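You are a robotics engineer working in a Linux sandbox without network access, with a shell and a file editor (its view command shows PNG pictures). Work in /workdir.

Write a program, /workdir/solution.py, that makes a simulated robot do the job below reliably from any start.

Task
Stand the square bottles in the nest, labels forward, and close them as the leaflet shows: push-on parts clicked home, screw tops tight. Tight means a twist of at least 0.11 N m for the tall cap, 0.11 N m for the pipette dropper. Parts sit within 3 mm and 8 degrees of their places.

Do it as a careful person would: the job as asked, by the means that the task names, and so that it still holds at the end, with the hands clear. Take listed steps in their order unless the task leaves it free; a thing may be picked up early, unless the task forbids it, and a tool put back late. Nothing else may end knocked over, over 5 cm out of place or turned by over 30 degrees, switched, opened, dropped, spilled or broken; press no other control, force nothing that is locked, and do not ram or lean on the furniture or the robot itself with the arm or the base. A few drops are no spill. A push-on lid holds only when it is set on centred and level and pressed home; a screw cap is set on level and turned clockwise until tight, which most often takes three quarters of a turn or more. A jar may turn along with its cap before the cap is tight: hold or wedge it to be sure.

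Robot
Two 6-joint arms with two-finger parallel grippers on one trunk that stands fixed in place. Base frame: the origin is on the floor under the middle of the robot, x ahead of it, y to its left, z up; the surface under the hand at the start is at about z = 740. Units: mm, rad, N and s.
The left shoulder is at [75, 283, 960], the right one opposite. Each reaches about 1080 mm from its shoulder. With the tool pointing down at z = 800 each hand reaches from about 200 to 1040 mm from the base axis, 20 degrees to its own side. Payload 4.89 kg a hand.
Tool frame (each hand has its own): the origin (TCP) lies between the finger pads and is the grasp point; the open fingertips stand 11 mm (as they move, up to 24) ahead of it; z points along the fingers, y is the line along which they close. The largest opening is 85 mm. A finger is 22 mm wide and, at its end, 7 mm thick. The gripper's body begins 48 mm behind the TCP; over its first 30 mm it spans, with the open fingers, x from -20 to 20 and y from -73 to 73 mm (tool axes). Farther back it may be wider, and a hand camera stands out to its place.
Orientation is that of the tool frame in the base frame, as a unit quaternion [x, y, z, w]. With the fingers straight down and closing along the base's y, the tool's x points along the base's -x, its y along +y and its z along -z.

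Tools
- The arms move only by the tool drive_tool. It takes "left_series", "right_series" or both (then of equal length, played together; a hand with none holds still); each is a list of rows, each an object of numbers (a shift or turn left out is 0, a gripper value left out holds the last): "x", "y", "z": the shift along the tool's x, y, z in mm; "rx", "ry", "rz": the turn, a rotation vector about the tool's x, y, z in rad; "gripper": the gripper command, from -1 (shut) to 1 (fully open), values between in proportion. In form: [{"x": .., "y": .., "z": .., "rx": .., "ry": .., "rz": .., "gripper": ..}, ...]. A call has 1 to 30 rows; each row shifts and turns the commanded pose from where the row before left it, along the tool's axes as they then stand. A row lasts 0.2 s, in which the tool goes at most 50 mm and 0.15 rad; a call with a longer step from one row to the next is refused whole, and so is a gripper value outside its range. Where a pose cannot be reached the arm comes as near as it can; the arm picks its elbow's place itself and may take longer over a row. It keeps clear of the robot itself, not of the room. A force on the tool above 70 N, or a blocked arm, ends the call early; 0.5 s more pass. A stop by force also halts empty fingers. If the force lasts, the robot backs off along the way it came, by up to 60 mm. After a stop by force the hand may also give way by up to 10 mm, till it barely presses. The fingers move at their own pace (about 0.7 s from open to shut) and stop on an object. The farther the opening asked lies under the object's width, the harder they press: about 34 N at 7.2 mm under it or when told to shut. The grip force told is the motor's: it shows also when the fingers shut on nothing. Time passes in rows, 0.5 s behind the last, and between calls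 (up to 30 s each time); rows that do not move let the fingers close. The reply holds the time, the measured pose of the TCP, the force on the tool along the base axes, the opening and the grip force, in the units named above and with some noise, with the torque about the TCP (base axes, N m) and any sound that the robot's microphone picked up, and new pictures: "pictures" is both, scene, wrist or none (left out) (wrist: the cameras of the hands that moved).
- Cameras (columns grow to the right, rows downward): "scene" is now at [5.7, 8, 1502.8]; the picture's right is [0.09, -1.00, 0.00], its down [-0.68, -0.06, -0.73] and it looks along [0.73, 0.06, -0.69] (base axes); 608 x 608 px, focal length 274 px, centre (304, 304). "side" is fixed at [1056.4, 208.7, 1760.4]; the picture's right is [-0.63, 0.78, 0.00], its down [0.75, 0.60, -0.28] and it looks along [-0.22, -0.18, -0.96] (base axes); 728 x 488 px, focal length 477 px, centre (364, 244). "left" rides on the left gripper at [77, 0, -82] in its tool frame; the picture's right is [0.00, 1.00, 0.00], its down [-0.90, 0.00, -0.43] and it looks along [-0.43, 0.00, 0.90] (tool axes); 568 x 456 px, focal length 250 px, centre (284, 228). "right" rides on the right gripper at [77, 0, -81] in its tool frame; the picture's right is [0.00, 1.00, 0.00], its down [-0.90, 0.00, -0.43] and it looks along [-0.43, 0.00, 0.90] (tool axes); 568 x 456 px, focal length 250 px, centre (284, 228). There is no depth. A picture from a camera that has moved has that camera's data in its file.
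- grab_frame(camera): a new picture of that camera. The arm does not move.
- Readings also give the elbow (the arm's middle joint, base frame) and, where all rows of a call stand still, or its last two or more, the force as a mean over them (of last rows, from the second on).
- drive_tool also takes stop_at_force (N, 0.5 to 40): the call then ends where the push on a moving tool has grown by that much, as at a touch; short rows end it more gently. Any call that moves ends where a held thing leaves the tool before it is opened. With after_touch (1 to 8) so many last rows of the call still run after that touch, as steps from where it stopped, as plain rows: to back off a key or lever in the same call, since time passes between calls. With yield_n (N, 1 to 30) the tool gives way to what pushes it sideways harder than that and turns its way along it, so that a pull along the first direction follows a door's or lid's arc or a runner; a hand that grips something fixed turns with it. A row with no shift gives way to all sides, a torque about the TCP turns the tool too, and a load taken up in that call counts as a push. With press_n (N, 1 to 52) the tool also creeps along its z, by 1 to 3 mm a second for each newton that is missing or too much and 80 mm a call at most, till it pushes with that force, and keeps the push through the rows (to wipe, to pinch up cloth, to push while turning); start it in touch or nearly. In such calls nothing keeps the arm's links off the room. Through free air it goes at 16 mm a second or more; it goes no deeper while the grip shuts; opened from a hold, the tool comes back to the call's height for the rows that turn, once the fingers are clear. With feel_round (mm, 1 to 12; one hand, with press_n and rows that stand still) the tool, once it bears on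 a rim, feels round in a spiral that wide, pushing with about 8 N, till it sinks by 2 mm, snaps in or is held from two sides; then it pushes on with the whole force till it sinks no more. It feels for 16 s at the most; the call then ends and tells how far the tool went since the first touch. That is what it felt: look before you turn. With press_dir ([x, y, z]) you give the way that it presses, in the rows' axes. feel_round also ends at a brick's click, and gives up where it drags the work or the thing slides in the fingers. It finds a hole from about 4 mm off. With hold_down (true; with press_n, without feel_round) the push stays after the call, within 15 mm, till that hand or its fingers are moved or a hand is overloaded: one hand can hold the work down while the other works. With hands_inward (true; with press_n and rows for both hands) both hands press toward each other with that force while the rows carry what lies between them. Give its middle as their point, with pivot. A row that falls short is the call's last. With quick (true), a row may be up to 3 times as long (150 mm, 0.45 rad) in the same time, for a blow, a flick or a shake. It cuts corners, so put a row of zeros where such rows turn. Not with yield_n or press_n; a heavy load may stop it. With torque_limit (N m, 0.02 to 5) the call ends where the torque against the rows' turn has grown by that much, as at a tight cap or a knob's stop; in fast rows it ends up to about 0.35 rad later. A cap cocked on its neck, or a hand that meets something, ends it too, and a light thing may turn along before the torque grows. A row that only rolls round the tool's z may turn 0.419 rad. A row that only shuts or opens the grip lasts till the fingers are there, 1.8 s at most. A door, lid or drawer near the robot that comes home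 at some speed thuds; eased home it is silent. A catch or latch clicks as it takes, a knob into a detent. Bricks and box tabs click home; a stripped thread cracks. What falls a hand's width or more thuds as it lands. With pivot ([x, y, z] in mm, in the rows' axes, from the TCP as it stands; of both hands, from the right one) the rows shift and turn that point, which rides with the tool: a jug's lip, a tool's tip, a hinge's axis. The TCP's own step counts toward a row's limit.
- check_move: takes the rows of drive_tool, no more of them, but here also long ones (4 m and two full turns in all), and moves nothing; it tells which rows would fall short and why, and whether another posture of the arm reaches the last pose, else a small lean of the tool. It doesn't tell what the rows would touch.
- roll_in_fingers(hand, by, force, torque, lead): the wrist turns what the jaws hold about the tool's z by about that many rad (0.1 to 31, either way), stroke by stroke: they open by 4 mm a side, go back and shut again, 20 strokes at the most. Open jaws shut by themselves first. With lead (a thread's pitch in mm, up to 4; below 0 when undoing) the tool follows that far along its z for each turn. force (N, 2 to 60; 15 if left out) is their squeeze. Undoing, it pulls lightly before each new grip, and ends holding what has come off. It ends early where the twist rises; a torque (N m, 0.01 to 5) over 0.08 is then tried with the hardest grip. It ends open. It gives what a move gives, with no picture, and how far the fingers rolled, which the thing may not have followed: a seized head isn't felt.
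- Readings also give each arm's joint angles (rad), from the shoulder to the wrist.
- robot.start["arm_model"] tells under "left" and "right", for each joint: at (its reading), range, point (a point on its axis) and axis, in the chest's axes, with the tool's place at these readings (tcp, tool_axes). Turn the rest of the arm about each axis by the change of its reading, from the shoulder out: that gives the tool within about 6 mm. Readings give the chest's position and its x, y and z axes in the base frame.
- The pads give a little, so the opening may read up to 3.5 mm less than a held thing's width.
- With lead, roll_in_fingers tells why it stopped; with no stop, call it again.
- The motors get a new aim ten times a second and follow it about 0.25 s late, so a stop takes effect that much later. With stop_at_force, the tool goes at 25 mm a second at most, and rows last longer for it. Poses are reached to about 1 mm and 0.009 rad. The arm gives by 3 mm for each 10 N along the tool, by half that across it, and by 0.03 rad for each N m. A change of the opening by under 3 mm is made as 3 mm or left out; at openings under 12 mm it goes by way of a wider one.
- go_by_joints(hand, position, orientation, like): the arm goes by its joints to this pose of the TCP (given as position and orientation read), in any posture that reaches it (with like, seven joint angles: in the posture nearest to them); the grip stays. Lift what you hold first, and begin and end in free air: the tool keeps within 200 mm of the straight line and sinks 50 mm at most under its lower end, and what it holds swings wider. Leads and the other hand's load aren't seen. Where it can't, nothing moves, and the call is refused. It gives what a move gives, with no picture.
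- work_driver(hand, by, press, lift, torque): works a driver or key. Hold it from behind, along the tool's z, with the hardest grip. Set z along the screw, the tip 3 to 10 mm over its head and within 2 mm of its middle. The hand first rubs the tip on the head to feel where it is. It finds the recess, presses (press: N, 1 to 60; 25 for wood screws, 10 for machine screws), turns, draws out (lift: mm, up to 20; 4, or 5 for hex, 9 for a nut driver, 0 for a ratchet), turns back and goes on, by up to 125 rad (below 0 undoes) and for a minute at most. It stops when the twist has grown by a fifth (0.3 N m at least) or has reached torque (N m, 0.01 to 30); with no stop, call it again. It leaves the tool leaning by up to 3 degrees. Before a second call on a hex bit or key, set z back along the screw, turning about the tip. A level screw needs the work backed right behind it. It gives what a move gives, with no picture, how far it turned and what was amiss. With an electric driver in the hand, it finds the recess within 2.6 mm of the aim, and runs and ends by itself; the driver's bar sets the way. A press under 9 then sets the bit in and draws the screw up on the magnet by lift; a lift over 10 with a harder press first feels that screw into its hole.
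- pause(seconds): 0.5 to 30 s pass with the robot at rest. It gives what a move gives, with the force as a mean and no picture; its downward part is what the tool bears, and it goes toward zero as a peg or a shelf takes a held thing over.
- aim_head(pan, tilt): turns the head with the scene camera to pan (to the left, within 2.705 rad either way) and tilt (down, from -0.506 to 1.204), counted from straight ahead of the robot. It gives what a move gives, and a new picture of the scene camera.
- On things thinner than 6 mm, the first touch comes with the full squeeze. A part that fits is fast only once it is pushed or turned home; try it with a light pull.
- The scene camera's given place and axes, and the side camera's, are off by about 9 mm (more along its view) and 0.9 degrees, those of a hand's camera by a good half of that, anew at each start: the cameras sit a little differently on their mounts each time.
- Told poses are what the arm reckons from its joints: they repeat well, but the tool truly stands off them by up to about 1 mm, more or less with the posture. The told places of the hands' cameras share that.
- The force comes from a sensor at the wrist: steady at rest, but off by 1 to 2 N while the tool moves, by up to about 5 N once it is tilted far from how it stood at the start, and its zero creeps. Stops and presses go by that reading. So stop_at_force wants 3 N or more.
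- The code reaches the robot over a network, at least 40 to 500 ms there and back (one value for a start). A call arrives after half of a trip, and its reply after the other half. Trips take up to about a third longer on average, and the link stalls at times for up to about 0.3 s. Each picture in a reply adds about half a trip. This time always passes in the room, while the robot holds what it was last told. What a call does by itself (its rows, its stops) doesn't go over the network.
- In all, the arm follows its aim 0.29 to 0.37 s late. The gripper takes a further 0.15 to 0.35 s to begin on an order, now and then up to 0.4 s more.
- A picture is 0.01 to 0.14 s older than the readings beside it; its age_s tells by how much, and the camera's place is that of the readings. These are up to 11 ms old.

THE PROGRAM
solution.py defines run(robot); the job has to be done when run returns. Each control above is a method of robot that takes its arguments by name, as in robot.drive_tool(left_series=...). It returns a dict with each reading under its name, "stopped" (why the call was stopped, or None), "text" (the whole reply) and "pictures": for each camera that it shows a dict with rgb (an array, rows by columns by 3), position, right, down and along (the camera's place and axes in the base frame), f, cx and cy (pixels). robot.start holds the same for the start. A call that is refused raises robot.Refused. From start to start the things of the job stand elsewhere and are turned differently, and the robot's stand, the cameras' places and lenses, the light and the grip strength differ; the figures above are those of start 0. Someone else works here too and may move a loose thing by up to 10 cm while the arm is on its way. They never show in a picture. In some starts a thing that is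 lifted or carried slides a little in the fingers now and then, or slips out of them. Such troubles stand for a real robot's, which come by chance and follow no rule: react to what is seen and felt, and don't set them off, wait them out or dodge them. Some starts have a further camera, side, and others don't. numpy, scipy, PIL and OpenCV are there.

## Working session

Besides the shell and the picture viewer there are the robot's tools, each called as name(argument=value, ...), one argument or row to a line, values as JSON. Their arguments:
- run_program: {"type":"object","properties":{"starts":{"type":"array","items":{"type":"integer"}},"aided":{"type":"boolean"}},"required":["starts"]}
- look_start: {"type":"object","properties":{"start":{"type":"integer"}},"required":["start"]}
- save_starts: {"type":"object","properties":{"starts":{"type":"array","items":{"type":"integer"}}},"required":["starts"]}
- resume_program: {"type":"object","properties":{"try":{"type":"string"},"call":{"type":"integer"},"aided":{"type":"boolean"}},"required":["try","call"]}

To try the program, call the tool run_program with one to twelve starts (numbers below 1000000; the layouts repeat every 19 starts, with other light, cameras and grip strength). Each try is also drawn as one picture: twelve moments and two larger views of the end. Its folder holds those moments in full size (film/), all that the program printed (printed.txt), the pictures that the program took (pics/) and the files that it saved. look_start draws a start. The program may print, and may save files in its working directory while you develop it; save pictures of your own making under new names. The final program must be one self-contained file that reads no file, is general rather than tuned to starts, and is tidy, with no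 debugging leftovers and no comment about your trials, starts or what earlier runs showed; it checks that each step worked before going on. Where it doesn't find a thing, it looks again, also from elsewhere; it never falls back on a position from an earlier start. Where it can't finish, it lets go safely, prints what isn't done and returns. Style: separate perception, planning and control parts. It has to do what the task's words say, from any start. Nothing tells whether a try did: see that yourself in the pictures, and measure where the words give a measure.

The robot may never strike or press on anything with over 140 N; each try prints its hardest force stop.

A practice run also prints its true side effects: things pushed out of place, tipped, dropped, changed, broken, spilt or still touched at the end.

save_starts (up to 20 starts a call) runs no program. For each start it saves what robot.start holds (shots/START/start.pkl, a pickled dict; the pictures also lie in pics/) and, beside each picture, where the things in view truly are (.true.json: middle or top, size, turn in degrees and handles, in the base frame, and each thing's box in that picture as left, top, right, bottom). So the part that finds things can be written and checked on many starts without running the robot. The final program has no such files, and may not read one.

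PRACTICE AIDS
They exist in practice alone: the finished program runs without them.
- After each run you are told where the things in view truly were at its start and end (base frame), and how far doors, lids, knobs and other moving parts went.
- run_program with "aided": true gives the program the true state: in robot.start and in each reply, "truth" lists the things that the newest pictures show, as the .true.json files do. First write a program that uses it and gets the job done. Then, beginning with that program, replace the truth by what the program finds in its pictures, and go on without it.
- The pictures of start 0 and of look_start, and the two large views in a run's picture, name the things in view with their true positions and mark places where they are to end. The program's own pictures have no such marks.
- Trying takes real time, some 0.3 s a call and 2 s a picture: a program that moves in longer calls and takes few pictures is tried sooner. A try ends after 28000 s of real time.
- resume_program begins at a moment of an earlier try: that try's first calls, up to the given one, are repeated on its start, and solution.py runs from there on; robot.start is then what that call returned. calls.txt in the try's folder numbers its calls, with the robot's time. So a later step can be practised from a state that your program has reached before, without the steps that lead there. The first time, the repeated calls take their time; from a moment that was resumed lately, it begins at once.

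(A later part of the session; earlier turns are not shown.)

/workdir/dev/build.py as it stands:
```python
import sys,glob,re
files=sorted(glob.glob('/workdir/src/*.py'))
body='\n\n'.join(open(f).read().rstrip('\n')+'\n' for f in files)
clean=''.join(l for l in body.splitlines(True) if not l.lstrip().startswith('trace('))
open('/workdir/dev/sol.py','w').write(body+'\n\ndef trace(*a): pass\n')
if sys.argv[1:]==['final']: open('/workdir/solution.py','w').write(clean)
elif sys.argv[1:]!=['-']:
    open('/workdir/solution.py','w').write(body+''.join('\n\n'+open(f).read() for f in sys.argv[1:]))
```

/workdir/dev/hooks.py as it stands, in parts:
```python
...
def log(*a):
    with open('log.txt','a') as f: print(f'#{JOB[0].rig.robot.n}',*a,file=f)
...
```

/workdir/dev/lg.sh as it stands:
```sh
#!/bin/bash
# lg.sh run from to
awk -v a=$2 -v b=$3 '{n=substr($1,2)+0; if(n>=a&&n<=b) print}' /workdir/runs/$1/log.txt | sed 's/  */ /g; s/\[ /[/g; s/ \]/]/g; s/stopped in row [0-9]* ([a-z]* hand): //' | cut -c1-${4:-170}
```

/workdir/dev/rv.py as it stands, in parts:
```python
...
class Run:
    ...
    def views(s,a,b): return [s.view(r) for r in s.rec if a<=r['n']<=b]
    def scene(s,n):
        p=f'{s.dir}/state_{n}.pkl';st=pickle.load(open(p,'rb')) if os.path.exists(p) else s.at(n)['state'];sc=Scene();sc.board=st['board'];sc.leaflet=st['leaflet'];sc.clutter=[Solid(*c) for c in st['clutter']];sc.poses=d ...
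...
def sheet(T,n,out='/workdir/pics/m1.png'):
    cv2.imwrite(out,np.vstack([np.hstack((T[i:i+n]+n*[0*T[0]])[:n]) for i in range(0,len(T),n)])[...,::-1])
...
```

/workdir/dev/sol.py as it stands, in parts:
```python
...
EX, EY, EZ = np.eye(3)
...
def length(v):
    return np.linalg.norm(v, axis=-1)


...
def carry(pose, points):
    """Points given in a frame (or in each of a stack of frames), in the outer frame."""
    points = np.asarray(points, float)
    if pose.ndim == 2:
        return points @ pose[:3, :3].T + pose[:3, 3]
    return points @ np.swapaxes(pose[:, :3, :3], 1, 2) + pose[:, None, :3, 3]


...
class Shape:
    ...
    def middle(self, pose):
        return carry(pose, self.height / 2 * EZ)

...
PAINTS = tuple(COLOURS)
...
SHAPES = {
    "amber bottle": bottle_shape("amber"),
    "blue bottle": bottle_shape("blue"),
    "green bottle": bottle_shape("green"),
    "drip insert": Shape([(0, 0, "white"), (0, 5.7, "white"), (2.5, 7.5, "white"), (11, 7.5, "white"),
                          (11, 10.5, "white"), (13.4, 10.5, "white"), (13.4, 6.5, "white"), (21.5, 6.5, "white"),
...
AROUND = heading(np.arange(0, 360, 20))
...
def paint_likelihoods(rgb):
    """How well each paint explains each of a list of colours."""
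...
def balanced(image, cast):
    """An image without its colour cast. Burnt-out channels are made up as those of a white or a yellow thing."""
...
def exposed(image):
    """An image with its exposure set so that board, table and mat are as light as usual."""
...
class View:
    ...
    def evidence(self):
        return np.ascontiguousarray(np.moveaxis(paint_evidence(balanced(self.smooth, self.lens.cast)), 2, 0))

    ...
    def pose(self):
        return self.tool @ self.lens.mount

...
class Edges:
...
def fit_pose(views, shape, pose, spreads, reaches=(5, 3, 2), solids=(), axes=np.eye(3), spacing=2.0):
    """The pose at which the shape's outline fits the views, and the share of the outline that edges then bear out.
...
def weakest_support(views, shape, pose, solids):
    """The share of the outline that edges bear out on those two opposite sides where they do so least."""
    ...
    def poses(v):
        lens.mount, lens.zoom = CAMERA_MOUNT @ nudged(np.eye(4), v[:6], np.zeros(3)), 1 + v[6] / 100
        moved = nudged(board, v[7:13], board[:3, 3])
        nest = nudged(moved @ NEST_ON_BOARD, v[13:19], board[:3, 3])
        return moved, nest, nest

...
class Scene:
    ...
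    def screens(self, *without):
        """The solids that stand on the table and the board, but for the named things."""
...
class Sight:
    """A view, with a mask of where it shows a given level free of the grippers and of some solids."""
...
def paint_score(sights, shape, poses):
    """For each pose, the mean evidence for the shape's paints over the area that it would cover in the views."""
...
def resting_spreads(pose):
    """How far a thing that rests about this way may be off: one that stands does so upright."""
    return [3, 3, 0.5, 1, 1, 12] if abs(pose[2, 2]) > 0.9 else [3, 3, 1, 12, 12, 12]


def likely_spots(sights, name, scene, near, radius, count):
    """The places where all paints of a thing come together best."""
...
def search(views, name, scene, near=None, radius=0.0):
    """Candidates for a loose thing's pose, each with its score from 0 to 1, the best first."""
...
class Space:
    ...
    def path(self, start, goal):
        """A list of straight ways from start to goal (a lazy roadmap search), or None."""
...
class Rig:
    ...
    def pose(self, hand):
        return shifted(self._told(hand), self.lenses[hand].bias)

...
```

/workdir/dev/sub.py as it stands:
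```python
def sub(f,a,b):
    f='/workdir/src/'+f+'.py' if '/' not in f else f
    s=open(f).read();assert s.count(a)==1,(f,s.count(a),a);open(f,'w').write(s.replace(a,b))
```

```bash
cd /workdir; dev/lg.sh 033_start1014 322 342 | head -12; echo; dev/lg.sh 033_start1025 335 465 140
```

```text
#327 leads dust cap [521. 245. 747.] 0.53 [520.0, 246.0, 748.0]
#327 leads pipette dropper [464. -15. 754.] 0.38 [815. 122. 754.] 0.22 [799. -25. 763.] 0.05 [466.0, -13.0, 754.0]
#327 leads pour spout [839. 98. 752.] 0.15 [484. -8. 752.] 0.14 [713. 97. 760.] 0.13 [829.0, 93.0, 752.0]
#330 seen pour n1 s0.42 at [830. 94.6 751.7] tilt 87 d [-9.2 -3.5 -0.8] 125° err [1. 1.6 -0.3] 90
#333 seen pour n1 s0.42 at [830. 94.6 751.7] tilt 87 d [0. 0. 0.] 0° err [1. 1.6 -0.3] 90
#333 plan right stage lean 65 waist [-18.1 0. 28.] w 8/12 c205 goal [676. -217. 762.] z [0.1 0.5 -0.9]
#337 pre pour n1 s0.49 at [829.7 94. 751.7] tilt 90 d [-0.3 -0.6 0.] 2° err [0.7 1. -0.3] 90
#340 shut [0.7 -0.5 0.5]: F [-1. 2.2 0.] w 8.8 | 
#341 NO PATH right
#341 NO PATH right
#341 TROUBLE there is no free path @ ['set_down', '_carry_to', 'reach']
#341 NO PATH right

#336 seen pipet n1 s0.03 at [550.3 -26.8 761.5] tilt 90 d [-108. 90.4 -2.4] 66° err [-107.7 91.2 -0.5] 90
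#338 seen pipet n1 s0.02 at [765.8 -135.3 761.4] tilt 81 d [107.5 -18.1 -2.5] 87° err [107.8 -17.3 -0.6] 90
#367 leads pipette dropper [797. 97. 760.] 0.04 [531. 58. 795.] 0.03 [658.0, -118.0, 762.0]
#397 leads pipette dropper [770. 146. 761.] 0.05 [546. 58. 763.] 0.03 [516. -197. 753.] 0.02 [658.0, -118.0, 762.0]
#397 BEGIN pipette dropper real 1192 cpu 76 sim 1191
#425 leads pipette dropper [797. 96. 760.] 0.05 [530. 126. 795.] 0.04 [538. 3. 762.] 0.03 [658.0, -118.0, 762.0]
#455 leads pipette dropper [542. -204. 762.] 0.03 [782. 142. 762.] 0.03 [658.0, -118.0, 762.0]
#465 nest [0.1 -0.7] 0.040733260093046994 0.6711135743796165 0.5927697100382208
#465 tipped amber n4 s0.74 at [691.4 15.5 805.2] tilt 3 d [0.9 0.6 1.] 3° err [1.4 0.5 0.2] 0
#465 tipped blue n4 s0.69 at [691.3 89.2 804.7] tilt 2 d [0.9 -0.8 0.5] 2° err [0.3 0.2 -0.3] 0
#465 tipped green n4 s0.66 at [690.7 165.4 803.9] tilt 0 d [0.3 0.5 -0.3] 0° err [-0.3 0.4 -1.1] 0
#465 END real 1341 cpu 90 {'pipette dropper': 'it was not found'}
```

```bash
cd /workdir; grep -E "pipet" runs/033_start1025/log.txt | head -8 | tr -s ' ' | cut -c1-150; cat src/c1_camera.py; cd dev; export OMP_NUM_THREADS=1; rm -f ../pics/m1.png; python3 - <<'E'
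from rv import *
R=Run('033_start1025');print({h:l.cast for h,l in R.lens.items()})
V=R.views(310,338);print([(v.n,v.rec['hand']) for v in V])
sheet([cv2.imread(v.rec['file'])[:330,100:500,::-1] for v in (V[0],V[-2],V[-1])]+[v.rgb[:330,100:500] for v in (V[0],V[-2],V[-1])],3)
E
```

```text
#42 leads pipette dropper [742. 417. 754.] 0.32 [541. 384. 761.] 0.05 [530. 108. 795.] 0.04 [741.0, 417.0, 754.0]
#312 BEGIN pipette dropper real 997 cpu 60 sim 931
#314 seen pipet n1 s0.38 at [742. 415.9 753.4] tilt 83 d [ 0.1 -0.8 -0.3] 7° err [ 1. -1.1 -0.6] 90
#317 seen pipet n1 s0.30 at [741.2 417. 753.7] tilt 89 d [-0.9 1.1 0.2] 7° err [ 0.2 0. -0.3] 90
#321 pre pipet n1 s0.67 at [741. 416.9 753.8] tilt 88 d [-0.1 -0.1 0.1] 0° err [ 0. -0.1 -0.2] 90
#332 BEGIN pipette dropper real 1053 cpu 64 sim 989
#336 seen pipet n1 s0.03 at [550.3 -26.8 761.5] tilt 90 d [-108. 90.4 -2.4] 66° err [-107.7 91.2 -0.5] 90
#338 seen pipet n1 s0.02 at [ 765.8 -135.3 761.4] tilt 81 d [107.5 -18.1 -2.5] 87° err [107.8 -17.3 -0.6] 90
# ======================================================================================================
# Perception: cameras and pictures
# ======================================================================================================

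@dataclass
class Lens:
    """What is known of a camera."""
    mount: np.ndarray                   # its place on its carrier
    zoom: float = 1.0
    bias: np.ndarray = (0.0, 0.0, 0.0)  # of the carrier's told place
    cast: np.ndarray = 1.0              # the gain of each colour


def picture_pose(picture):
    """The told pose of the camera that took a picture."""
    u, _, v = np.linalg.svd(np.stack([picture["right"], picture["down"], picture["along"]], 1))
    return frame(u @ v, picture["position"])


def sample(image, pixels):
    """An image's values at an array of (column, row) places."""
    flat = pixels.reshape(-1, 2).astype(np.float32)
    rows = np.pad(flat, ((0, 256 - len(flat) % 256), (0, 0))).reshape(-1, 256, 2)
    values = np.concatenate([cv2.remap(image, rows[i:i + 30000], None, cv2.INTER_LINEAR,
                                       borderMode=cv2.BORDER_REPLICATE) for i in range(0, len(rows), 30000)])
    return values.reshape((-1,) + image.shape[2:])[:len(flat)].reshape(pixels.shape[:-1] + image.shape[2:])


def paint_likelihoods(rgb):
    """How well each paint explains each of a list of colours."""
    red, green, blue = rgb.T
    total = red + green + blue + 30
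    looks = 100 * np.stack([np.log(total / 30), (red - green) / total, (red + green - 2 * blue) / total], 1)
    result = 0
    for clusters in np.swapaxes(np.array(list(COLOURS.values()), np.float32), 0, 1):
        share, mean, spread = clusters[:, 0], clusters[:, 1::2], clusters[:, 2::2]
        squares = looks ** 2 @ spread.T ** -2 - 2 * looks @ (mean / spread ** 2).T + ((mean / spread) ** 2).sum(1)
        result = result + share / spread.prod(1) / np.square(np.square(np.square(1 + squares / 13)))
    return result


def colour_cast(views):
    """A camera's gain of each colour, from the commonest hue of the grey table in front of the robot."""
    points = np.stack(grid(np.arange(350, 1050, 22), np.arange(-450, 400, 22), [TABLE_HEIGHT]), 1)
    colours = [sample(view.smooth, view.project(points))[view.contains(view.project(points)) & ~hidden(view, points)]
               for view in views]
    ratios = np.vstack(colours + 8 * [GROUND_COLOURS[1]]) / GROUND_COLOURS[1]
    ratios = ratios[np.abs(ratios.mean(1) - 1.15) < 0.6]
    hues = ratios / ratios.mean(1, keepdims=True)
    hues = hues[length((hues - 1) / [0.33, 0.09, 0.33]) < 1]
    alike = length(hues[::3, None] - hues) < 0.03
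    return np.median(hues[alike[alike.sum(1).argmax()]], 0)


def balanced(image, cast):
    """An image without its colour cast. Burnt-out channels are made up as those of a white or a yellow thing."""
    burnt = np.moveaxis(np.clip((image - 245) / 7, 0, 1), 2, 0)
    red, green, blue = np.moveaxis(image / cast, 2, 0)
    green = green + burnt[1] * np.maximum(np.where(blue < 0.86 * green, 1.47 * blue, blue) - green, 0)
    red = red + burnt[0] * np.maximum(green * (0.75 + 0.25 * np.minimum(green / (blue + 1), 1.6)) - red, 0)
    return np.stack([red, green, blue + burnt[2] * np.maximum(0.97 * green - blue, 0)], -1)


def exposed(image):
    """An image with its exposure set so that board, table and mat are as light as usual."""
    colours, gain = image[::9, ::9].reshape(-1, 3), 1.0
    for _ in range(3):
        chances = paint_likelihoods(colours / gain)[:, :len(GROUND_COLOURS)]
        ratios = colours.sum(1) / GROUND_COLOURS.sum(1)[chances.argmax(1)]
        gain = float(np.median(np.append(ratios[chances.max(1) > 2e-6], np.ones(40))))
    return image / gain


def paint_evidence(image):
    """For each pixel and paint, from 0 to 255: does the paint explain it better than the background near it does?"""
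    chances = paint_likelihoods(exposed(image).reshape(-1, 3)).reshape(image.shape[:2] + (-1,))
    coarse = chances[2::4, 2::4]
    shares = cv2.GaussianBlur(coarse[..., :4] / (coarse.sum(-1, keepdims=True) + 1e-7), (0, 0), 8)
    background = np.einsum("ijk,ijk->ij", chances[..., :4], cv2.resize(shares, image.shape[1::-1]))
    background += chances @ np.full(len(PAINTS), 0.06, np.float32) + 1e-6
    return (255 * chances / (chances + background[..., None])).astype(np.uint8)


class View:
    """A picture with its camera, and the parts of the robot (in the carrier's frame) that hide things in it."""

    def __init__(self, picture, carrier, lens, screens=()):
        self.rgb, self.carrier, self.lens, self.screens = picture["rgb"], carrier, lens, screens
        self.told_focal = picture["f"]
        self.centre = np.array([picture["cx"], picture["cy"]]) - 0.5
        self.size = np.array(self.rgb.shape[1::-1])
        self.smooth = cv2.GaussianBlur(self.rgb.astype(np.float32), (0, 0), 0.6)

    @cached_property
    def evidence(self):
        return np.ascontiguousarray(np.moveaxis(paint_evidence(balanced(self.smooth, self.lens.cast)), 2, 0))

    def paint_at(self, pixels, paints):
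        """The evidence, from 0 to 1, for the paints (given by their numbers) at the pixels."""
        result = np.zeros(pixels.shape[:-1])
        for paint in set(np.ravel(paints)) - {-1}:
            chosen = np.broadcast_to(np.equal(paints, paint), result.shape)
            result[chosen] = sample(self.evidence[paint], pixels[chosen]) / 255
        return result

    @property
    def tool(self):
        return shifted(self.carrier, self.lens.bias)

    @property
    def pose(self):
        return self.tool @ self.lens.mount

    @property
    def eye(self):
        return self.pose[:3, 3]

    @property
    def focal(self):
        return self.told_focal * self.lens.zoom

    def project(self, points):
        pose = self.pose
        local = (points - pose[:3, 3]) @ pose[:3, :3]
        return np.clip(local[..., :2] / np.maximum(local[..., 2:], 1e-3) * self.focal, -9e3, 9e3) + self.centre

    def contains(self, pixels, border=3):
        return ((pixels >= border) & (pixels <= self.size - 1 - border)).all(-1)

    def on_level(self, pixels, z):
        """Where the rays through pixels meet a level plane."""
        flat = (np.asarray(pixels, float) - self.centre) / self.focal
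        rays = np.concatenate([flat, np.ones_like(flat[..., :1])], -1) @ self.pose[:3, :3].T
        return self.eye + rays * (z - self.eye[2]) / np.minimum(rays[..., 2:], -1e-3)
{'left': array([1.04, 1.01, 0.95], dtype=float32), 'right': array([1.05, 1.01, 0.94], dtype=float32)}
[(314, 'left'), (317, 'left'), (321, 'left'), (336, 'right'), (338, 'right')]
```

View /workdir/pics/m1.png

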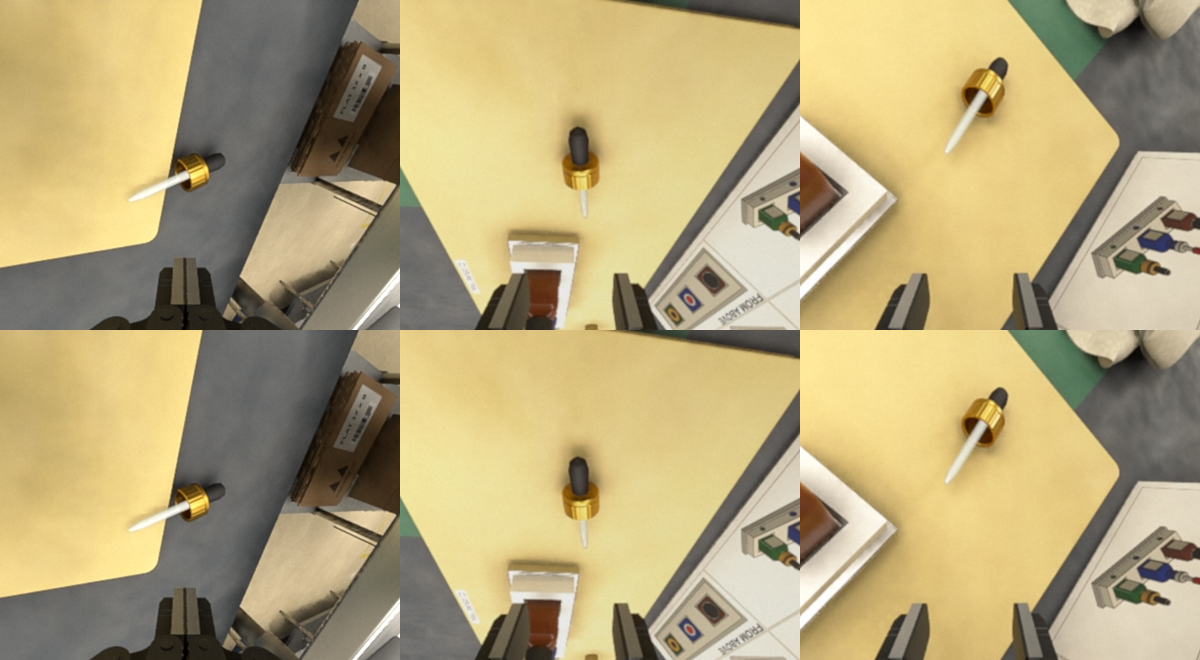

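```bash
cd /workdir/dev; export OMP_NUM_THREADS=1; rm -f ../pics/m1.png; cat > t19.py <<'E'
from rv import *
R=Run('033_start1025');V=R.views(336,338);sc=R.scene(332);name='pipette dropper';sh=SHAPES[name];P=sc.poses[name];solids=sc.screens(name)
print('waist',carry(P,sh.waist*EZ),[(c.pose[:3,3].round(),round(c.half[0])) for c in sc.clutter])
sights=[Sight(v,sc.board[2,3]+8+sh.radius,solids) for v in V]
print(likely_spots(sights,name,sc,sh.middle(P),130))
Q,s=fit_pose(V,sh,P,resting_spreads(P),(6,4,3,2),solids);print(s,weakest_support(V,sh,Q,solids),paint_score(sights,sh,Q[None]))
T=[np.stack([v.evidence[PAINTS.index(p)] for p in('gold','white','black')],-1)[:330,100:500] for v in V]
sheet(T,2)
E
python3 t19.py
```

```text
waist [ 660.51 -130.04  763.96] [(array([ 621., -425.,  759.]), 67), (array([ 616., -400.,  759.]), 62), (array([ 621., -450.,  759.]), 62), (array([ 621., -475.,  759.]), 56), (array([ 636., -365.,  759.]), 40), (array([ 641., -340.,  759.]), 37), (array([ 656., -310.,  759.]), 25), (array([ 681., -430.,  759.]), 25)]Traceback (most recent call last):
  File "/workdir/dev/t19.py", line 5, in <module>
    print(likely_spots(sights,name,sc,sh.middle(P),130))
          ~~~~~~~~~~~~^^^^^^^^^^^^^^^^^^^^^^^^^^^^^^^^^
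TypeError: likely_spots() missing 1 required positional argument: 'count'
```

View /workdir/pics/m1.png

```text
The path /workdir/pics/m1.png does not exist. Please provide a valid path.
```

```bash
cd /workdir/dev; export OMP_NUM_THREADS=1; rm -f ../pics/m1.png; sed -i 's/sh.middle(P),130))/sh.middle(P),130,3))/; /^print(.waist/d' t19.py; python3 t19.py
```

```text
[array([ 760.51, -125.  ,  761.52]), array([780.5 , -94.99, 761.52]), array([ 780.52, -154.99,  761.52])]
0.6359419334911501 0.46263207800997785 [0.66]
```

View /workdir/pics/m1.png

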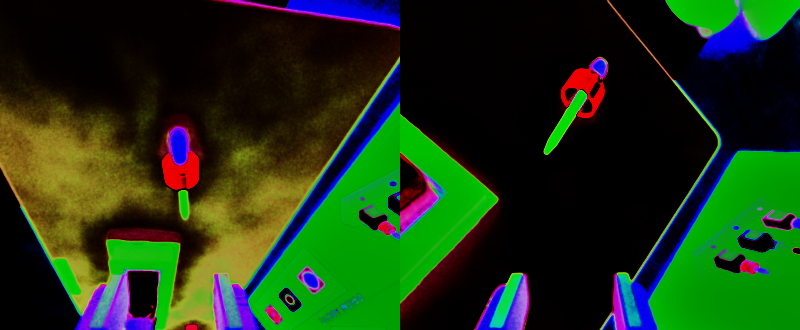

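```bash
cd /workdir/dev; export OMP_NUM_THREADS=1; cat > t20.py <<'E'
from rv import *
R=Run('033_start1025')
for v in R.views(336,338):
    B=balanced(v.smooth,v.lens.cast);E=exposed(B);print('gain',B[100,100,0]/E[100,100,0])
    for y,x in((40,284),(150,200),(220,220),(250,340)):
        c=E[y,x];t=c.sum()+30;L=paint_likelihoods(c[None])[0];k=np.argsort(-L)[:3]
        print(v.smooth[y,x].round(),c.round(),(100*np.array([np.log(t/30),(c[0]-c[1])/t,(c[0]+c[1]-2*c[2])/t])).round(1),[(PAINTS[i],'%.1e'%L[i]) for i in k])
print([ '%d:%.2f'%(v.n,(lambda B:B[100,100,0]/exposed(B)[100,100,0])(balanced(v.smooth,v.lens.cast))) for v in R.views(0,400)])
E
python3 t20.py; cat ev2.py
```

```text
gain 1.0879886
[218. 193. 124.] [191. 176. 121.] [284.8   2.9  23.9] [('board', '6.0e-03'), ('steel', '1.4e-04'), ('gold', '1.0e-04')]
[238. 223. 157.] [208. 204. 153.] [298.7   0.6  17.6] [('board', '3.8e-05'), ('gold', '2.6e-05'), ('white', '2.2e-05')]
[228. 205. 136.] [199. 187. 133.] [290.7   2.1  22. ] [('board', '2.1e-03'), ('gold', '7.2e-05'), ('steel', '5.2e-05')]
[230. 220. 156.] [201. 200. 152.] [296.7   0.   16.5] [('steel', '2.6e-05'), ('gold', '1.8e-05'), ('white', '1.4e-05')]
gain 1.0280827
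[241. 217. 143.] [222. 209. 148.] [301.2   2.1  22.3] [('board', '5.0e-03'), ('gold', '6.2e-05'), ('steel', '2.3e-05')]
[235. 207. 132.] [217. 199. 136.] [296.7   3.1  24.8] [('board', '2.5e-02'), ('gold', '9.2e-05'), ('steel', '5.3e-05')]
[224. 194. 121.] [207. 187. 125.] [290.6   3.6  26.2] [('board', '3.6e-02'), ('gold', '1.1e-04'), ('steel', '9.2e-05')]
[232. 206. 131.] [215. 199. 136.] [296.1   2.7  24.4] [('board', '1.5e-02'), ('gold', '8.6e-05'), ('steel', '4.7e-05')]
['2:1.20', '4:1.01', '6:1.19', '8:1.21', '11:0.99', '13:0.88', '16:0.99', '18:1.14', '20:1.05', '22:1.11', '24:1.15', '27:1.09', '30:0.93', '32:1.06', '34:1.05', '36:1.01', '38:0.94', '41:0.95', '44:1.12', '46:1.00', '49:1.07', '57:1.16', '58:0.93', '66:1.15', '67:0.85', '70:0.83', '74:1.09', '76:1.16', '79:1.10', '87:1.04', '88:1.08', '95:1.07', '96:1.11', '99:1.09', '101:1.06', '103:1.12', '106:1.12', '115:1.11', '116:1.02', '123:1.16', '124:1.03', '128:1.06', '130:1.11', '135:1.04', '145:1.07', '148:1.04', '153:1.07', '160:1.09', '161:1.03', '172:1.17', '174:1.20', '177:1.11', '179:1.08', '182:1.09', '184:0.96', '188:1.06', '195:1.14', '196:1.04', '203:1.29', '204:1.04', '214:1.00', '216:1.01', '219:0.97', '227:1.01', '228:1.05', '236:1.02', '237:1.09', '249:1.09', '251:1.12', '254:1.08', '263:1.17', '264:1.03', '271:1.07', '272:1.13', '283:1.12', '285:1.11', '288:1.05', '296:0.99', '297:1.17', '304:0.98', '305:1.09', '314:1.09', '317:1.00', '321:1.00', '336:1.09', '338:1.03', '341:1.03', '343:1.10', '345:1.25', '347:1.07', '349:1.20', '352:1.07', '355:0.97', '357:1.16', '359:1.11', '361:1.12', '363:1.09', '366:1.06', '369:0.95', '372:1.12', '374:1.09', '376:1.17', '379:1.13', '381:1.17', '385:0.84', '388:1.12', '390:1.08', '392:1.06', '394:1.02', '396:0.98', '399:1.01']
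from rv import *
ORDER=[*BOTTLES,'dust cap','pipette dropper','pour spout','tall cap','drip insert']
if sys.argv[1]=='old': sol.balanced=lambda im,c:im/c
D={'none':1,'bright':1.4,'warm':np.array([1.19,.96,.85])*1.12,'cold':np.array([.86,1,1.15])*1.1,'dark':.68}
def distort(W,d):
    for v in W:
        v.rgb=np.clip(v.rgb*D[d]+(v.rgb>252)*255.*(d!='dark'),0,255).astype(np.uint8) if d!='none' else v.rgb
        v.smooth=cv2.GaussianBlur(v.rgb.astype(np.float32),(0,0),.6);v.__dict__.pop('evidence',None)
for a in sys.argv[2:]:
    a,d=a.split(':');R=Run(a);n=R.first();sc=R.scene(n);sc.poses={};W=R.views(5,n);T=R.at(n)['T'];distort(W,d);out=f'{sys.argv[1]} {a[-2:]} {d:6s}'
    for l in R.lens.values(): l.cast=colour_cast([v for v in W if v.lens is l][:2])
    sc.clutter=find_clutter(W,sc)
    for n in ORDER:
        F=search(W,n,sc);sh=SHAPES[n]
        if F and F[0][1]>.12: sc.poses[n]=F[0][0]
        ok=[n in T and length(sh.middle(p)-T[n]['centre'])<12 for p,_ in F]
        a_,b_=max([f[1] for f,o in zip(F,ok) if o]+[0]),max([f[1] for f,o in zip(F,ok) if not o]+[0])
        out+=f'|{n[:3]} {100*a_:2.0f}/{100*b_:2.0f}'+('*' if b_>=a_ else ' ')
    print(out,len(sc.clutter),l.cast,flush=True)
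```

```bash
cd /workdir/dev; export OMP_NUM_THREADS=1; cat > t21.py <<'E'
from rv import *
R=Run('033_start1025');sc=R.scene(332);name='pipette dropper';sh=SHAPES[name];P=sc.poses[name]
for a,b in((341,367),(370,397)):
    print([(sh.middle(p).round(),round(s,2)) for p,s in search(R.views(a,b),name,sc)[:2]])
E
cat > ev3.sh <<'E'
cd /workdir/dev; export OMP_NUM_THREADS=1
python3 ev2.py new 033_start1025:none 033_start1031:none 033_start1038:none 033_start1054:none 033_start1014:none > /tmp/e1.txt 2>&1 &
python3 ev2.py new 033_start1027:none 033_start1040:none 033_start1017:none 023_start49:none 023_start52:none > /tmp/e2.txt 2>&1; wait; cut -c5-100 /tmp/e1.txt /tmp/e2.txt
E
bash ev3.sh; python3 - <<'E'
from sub import sub
sub('b_models','(.09, 301, 7, 3, 1.2, 23, 2)]','(.09, 299, 8, 2, 1.5, 21, 3)]')
sub('c4_search','''    if shape.height < 40:
        around = (AROUND[:, :2] * (shape.height + 8) / step).round().astype(int)
        strength -= 0.7 * np.max([np.roll(strength, way, (0, 1)) for way in around], 0)
''','''    ways = (AROUND[:, :2] * min(shape.height + 8, 55) / step).round().astype(int)
    around = [np.roll(strength, way, (0, 1)) for way in ways]
    strength -= 0.7 * np.max(around, 0) if shape.height < 40 else np.percentile(around, 70, 0)
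''')
E
python3 build.py -; python3 t21.py; bash ev3.sh
```

```text
25 none  |amb 54/ 0 |blu 53/ 0 |gre 55/ 0 |dus 69/ 0 |pip 34/ 5 |pou 32/ 8 |tal 56/15 |dri 43/ 6
31 none  |amb 55/ 0 |blu 52/ 0 |gre 70/ 0 |dus 58/ 0 |pip 43/ 8 |pou 36/14 |tal 56/12 |dri 49/20
38 none  |amb 58/ 0 |blu 58/ 0 |gre 54/ 0 |dus 58/ 0 |pip 37/ 9 |pou 41/11 |tal 69/21 |dri 43/29
54 none  |amb 65/ 0 |blu 57/ 0 |gre 56/ 0 |dus 77/ 0 |pip 38/ 3 |pou 38/ 7 |tal 56/13 |dri 50/ 0
14 none  |amb 59/ 0 |blu 57/ 0 |gre 52/ 0 |dus 59/ 0 |pip  0/17*|pou 31/12 |tal  0/16*|dri 55/ 0
27 none  |amb 68/ 0 |blu 51/ 0 |gre 59/ 0 |dus 64/ 0 |pip 39/ 6 |pou 40/15 |tal 54/17 |dri 29/30
40 none  |amb 46/ 0 |blu 62/ 0 |gre 59/ 0 |dus 75/ 0 |pip 41/ 5 |pou 35/15 |tal 50/17 |dri 56/28
17 none  |amb 66/ 0 |blu 54/ 0 |gre 56/ 0 |dus 77/ 0 |pip 40/ 6 |pou 36/ 7 |tal 65/15 |dri 54/35
49 none  |amb 58/ 0 |blu 53/ 0 |gre 47/ 0 |dus 67/ 0 |pip 36/ 8 |pou 35/ 9 |tal 61/20 |dri 46/23
52 none  |amb 44/ 0 |blu 58/ 0 |gre 60/ 0 |dus 73/ 0 |pip 40/ 5 |pou 34/14 |tal 55/18 |dri 54/27
[(array([ 658., -117.,  761.]), np.float64(0.36)), (array([524.,  42., 762.]), np.float64(0.04))]
[(array([ 658., -117.,  761.]), np.float64(0.35)), (array([ 513., -163.,  752.]), np.float64(0.02))]
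25 none  |amb 53/ 0 |blu 53/ 0 |gre 55/ 0 |dus 69/ 0 |pip 32/ 6 |pou 32/ 9 |tal 54/15 |dri 44/ 7
31 none  |amb 55/ 0 |blu 52/ 0 |gre 70/ 0 |dus 57/ 0 |pip 42/ 8 |pou 36/14 |tal 56/12 |dri 50/20
38 none  |amb 58/ 0 |blu 59/ 0 |gre 54/ 0 |dus 57/ 0 |pip 35/10 |pou 41/12 |tal 67/23 |dri 44/30
54 none  |amb 65/ 0 |blu 58/ 0 |gre 56/ 0 |dus 77/ 0 |pip 38/ 0 |pou 38/11 |tal 55/13 |dri 50/ 0
14 none  |amb 58/ 0 |blu 57/ 0 |gre 52/ 0 |dus 59/ 0 |pip  0/18*|pou 31/12 |tal  0/17*|dri 55/ 0
27 none  |amb 67/ 0 |blu 51/ 0 |gre 58/ 0 |dus 65/ 0 |pip 37/ 7 |pou 41/18 |tal 54/16 |dri 29/30
40 none  |amb 46/ 0 |blu 60/ 0 |gre 58/ 0 |dus 75/ 0 |pip 41/ 5 |pou 35/15 |tal 49/18 |dri 57/28
17 none  |amb 66/ 0 |blu 52/ 0 |gre 56/ 0 |dus 77/ 0 |pip 41/ 6 |pou 36/ 7 |tal 63/15 |dri 54/35
49 none  |amb 58/ 0 |blu 56/ 0 |gre 46/ 0 |dus 67/ 0 |pip 35/ 8 |pou 35/ 9 |tal 60/19 |dri 46/23
52 none  |amb 44/ 0 |blu 58/ 0 |gre 58/ 0 |dus 74/ 0 |pip 40/ 5 |pou 35/15 |tal 55/17 |dri 54/28
```

```bash
cd /workdir; python3 - <<'E'
import sys;sys.path.insert(0,'dev')
from sub import sub
sub('c4_search','''    if near is not None:
        strength *= length((points - near)[..., :2]) < radius
    spots, floor = [], max(''','''    spots = []
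    if near is not None:
        strength *= length((points - near)[..., :2]) < 140
        spots.append(near)
    floor = max(''')
sub('c4_search','''def likely_spots(sights, name, scene, near, radius, count):
    """The places where all paints of a thing come together best."""''','''def likely_spots(sights, name, scene, near, count):
    """The places, anywhere or near a given one, where all paints of a thing come together best."""''')
sub('c4_search','near=None, radius=0.0):','near=None):')
sub('c4_search','near, radius, 8 if near is None else 3)','near, 8 if near is None else 4)')
sub('f1_observer','self.scene, shape.middle(pose), 130)','self.scene, carry(pose, shape.waist * EZ))')
E
dev/lg.sh 033_start1014 42 327 132 | grep -E "pour|dust|BEGIN|leaflet|plan|NO PATH" | head -50
```

```text
#42 survey [670.3 -10.4 739.4] [-0.1 -0.3 -0.5] leaflet [811.2 238.3 859.3] 0.8382554809019499
#42 leads dust cap [521. 245. 748.] 0.59 [520.0, 246.0, 748.0]
#42 leads pour spout [829. 93. 752.] 0.31 [648. 153. 759.] 0.12 [736. 132. 760.] 0.11 [829.0, 93.0, 752.0]
#42 BEGIN uncover real 150 cpu 26 sim 113
#50 true leaflet [812.0, 241.0, 835.0] 170.0 91
#53 true leaflet [805.0, 230.0, 918.0] 167.0 91
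#56 true leaflet [804.0, -391.0, 998.0] 167.0 91
#70 leads dust cap [521. 245. 748.] 0.57 [520.0, 246.0, 748.0]
#70 leads pour spout [830. 93. 752.] 0.41 [608. -415. 752.] 0.12 [802. -4. 751.] 0.09 [829.0, 93.0, 752.0]
#83 plan left stage lean 90 waist [0. -0. 12.5] w 29/44 c53 goal [423. -31. 756.] z [-0. -0. -1.]
#95 plan left stage lean 35 waist [0.6 0. 13.3] w 29/44 c58 goal [472. -144. 756.] z [-0.4 -0.7 -0.6]
#107 plan left stage lean 78 waist [2.7 0. 16.] w 21/36 c54 goal [408. 90. 752.] z [-0.2 0. -1.]
#124 true leaflet [803.0, 230.0, 835.0] 166.0 91
#142 true leaflet [803.0, 230.0, 835.0] 167.0 91
#142 leaflet [803. 228.1 856.] 0.934593950435304
#142 BEGIN amber bottle real 568 cpu 54 sim 448
#146 plan right final lean 0 waist [0. 0. 29.1] w 37/52 c-3 goal [690. -85. 761.] z [0. 0. -1.]
#167 BEGIN amber bottle real 624 cpu 57 sim 518
#173 BEGIN blue bottle real 640 cpu 59 sim 536
#178 plan right final lean 0 waist [0. 0. 29.1] w 37/52 c1 goal [690. -10. 761.] z [0. 0. -1.]
#197 BEGIN blue bottle real 710 cpu 64 sim 608
#203 BEGIN green bottle real 725 cpu 66 sim 627
#211 plan right final lean 0 waist [0. 0. 20.1] w 37/52 c-1 goal [690. 65. 761.] z [0. 0. -1.]
#230 BEGIN green bottle real 789 cpu 69 sim 698
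#235 BEGIN drip insert real 797 cpu 70 sim 707
#240 plan left final lean 10 waist [-5.3 -0. 18.] w 21/36 c27 goal [689. -85. 843.] z [0.2 -0.1 -1.]
#258 BEGIN drip insert real 853 cpu 73 sim 767
#267 BEGIN tall cap real 877 cpu 73 sim 793
#271 plan right final lean 27 waist [0.5 0. 16.4] w 29/44 c2 goal [689. -85. 834.] z [0.3 0.3 -0.9]
#290 BEGIN tall cap real 940 cpu 80 sim 854
#298 BEGIN pour spout real 999 cpu 80 sim 912
#327 leads dust cap [521. 245. 747.] 0.53 [520.0, 246.0, 748.0]
#327 leads pour spout [839. 98. 752.] 0.15 [484. -8. 752.] 0.14 [713. 97. 760.] 0.13 [829.0, 93.0, 752.0]
```

```bash
cd /workdir && ls && wc -l src/*.py
```

```text
dev
pics
runs
shots
solution.py
src
src_bak1
src_bak2
src_bak3
src_bak4
src_bak5
start0
   153 src/a_geometry.py
   231 src/b_models.py
   134 src/c1_camera.py
   189 src/c3_fitting.py
   329 src/c4_search.py
   232 src/d1_paths.py
   244 src/d2_grasps.py
   239 src/e_control.py
   265 src/f1_observer.py
   239 src/f2_handler.py
    53 src/f3_leaflet.py
   173 src/g_job.py
  2481 total
```

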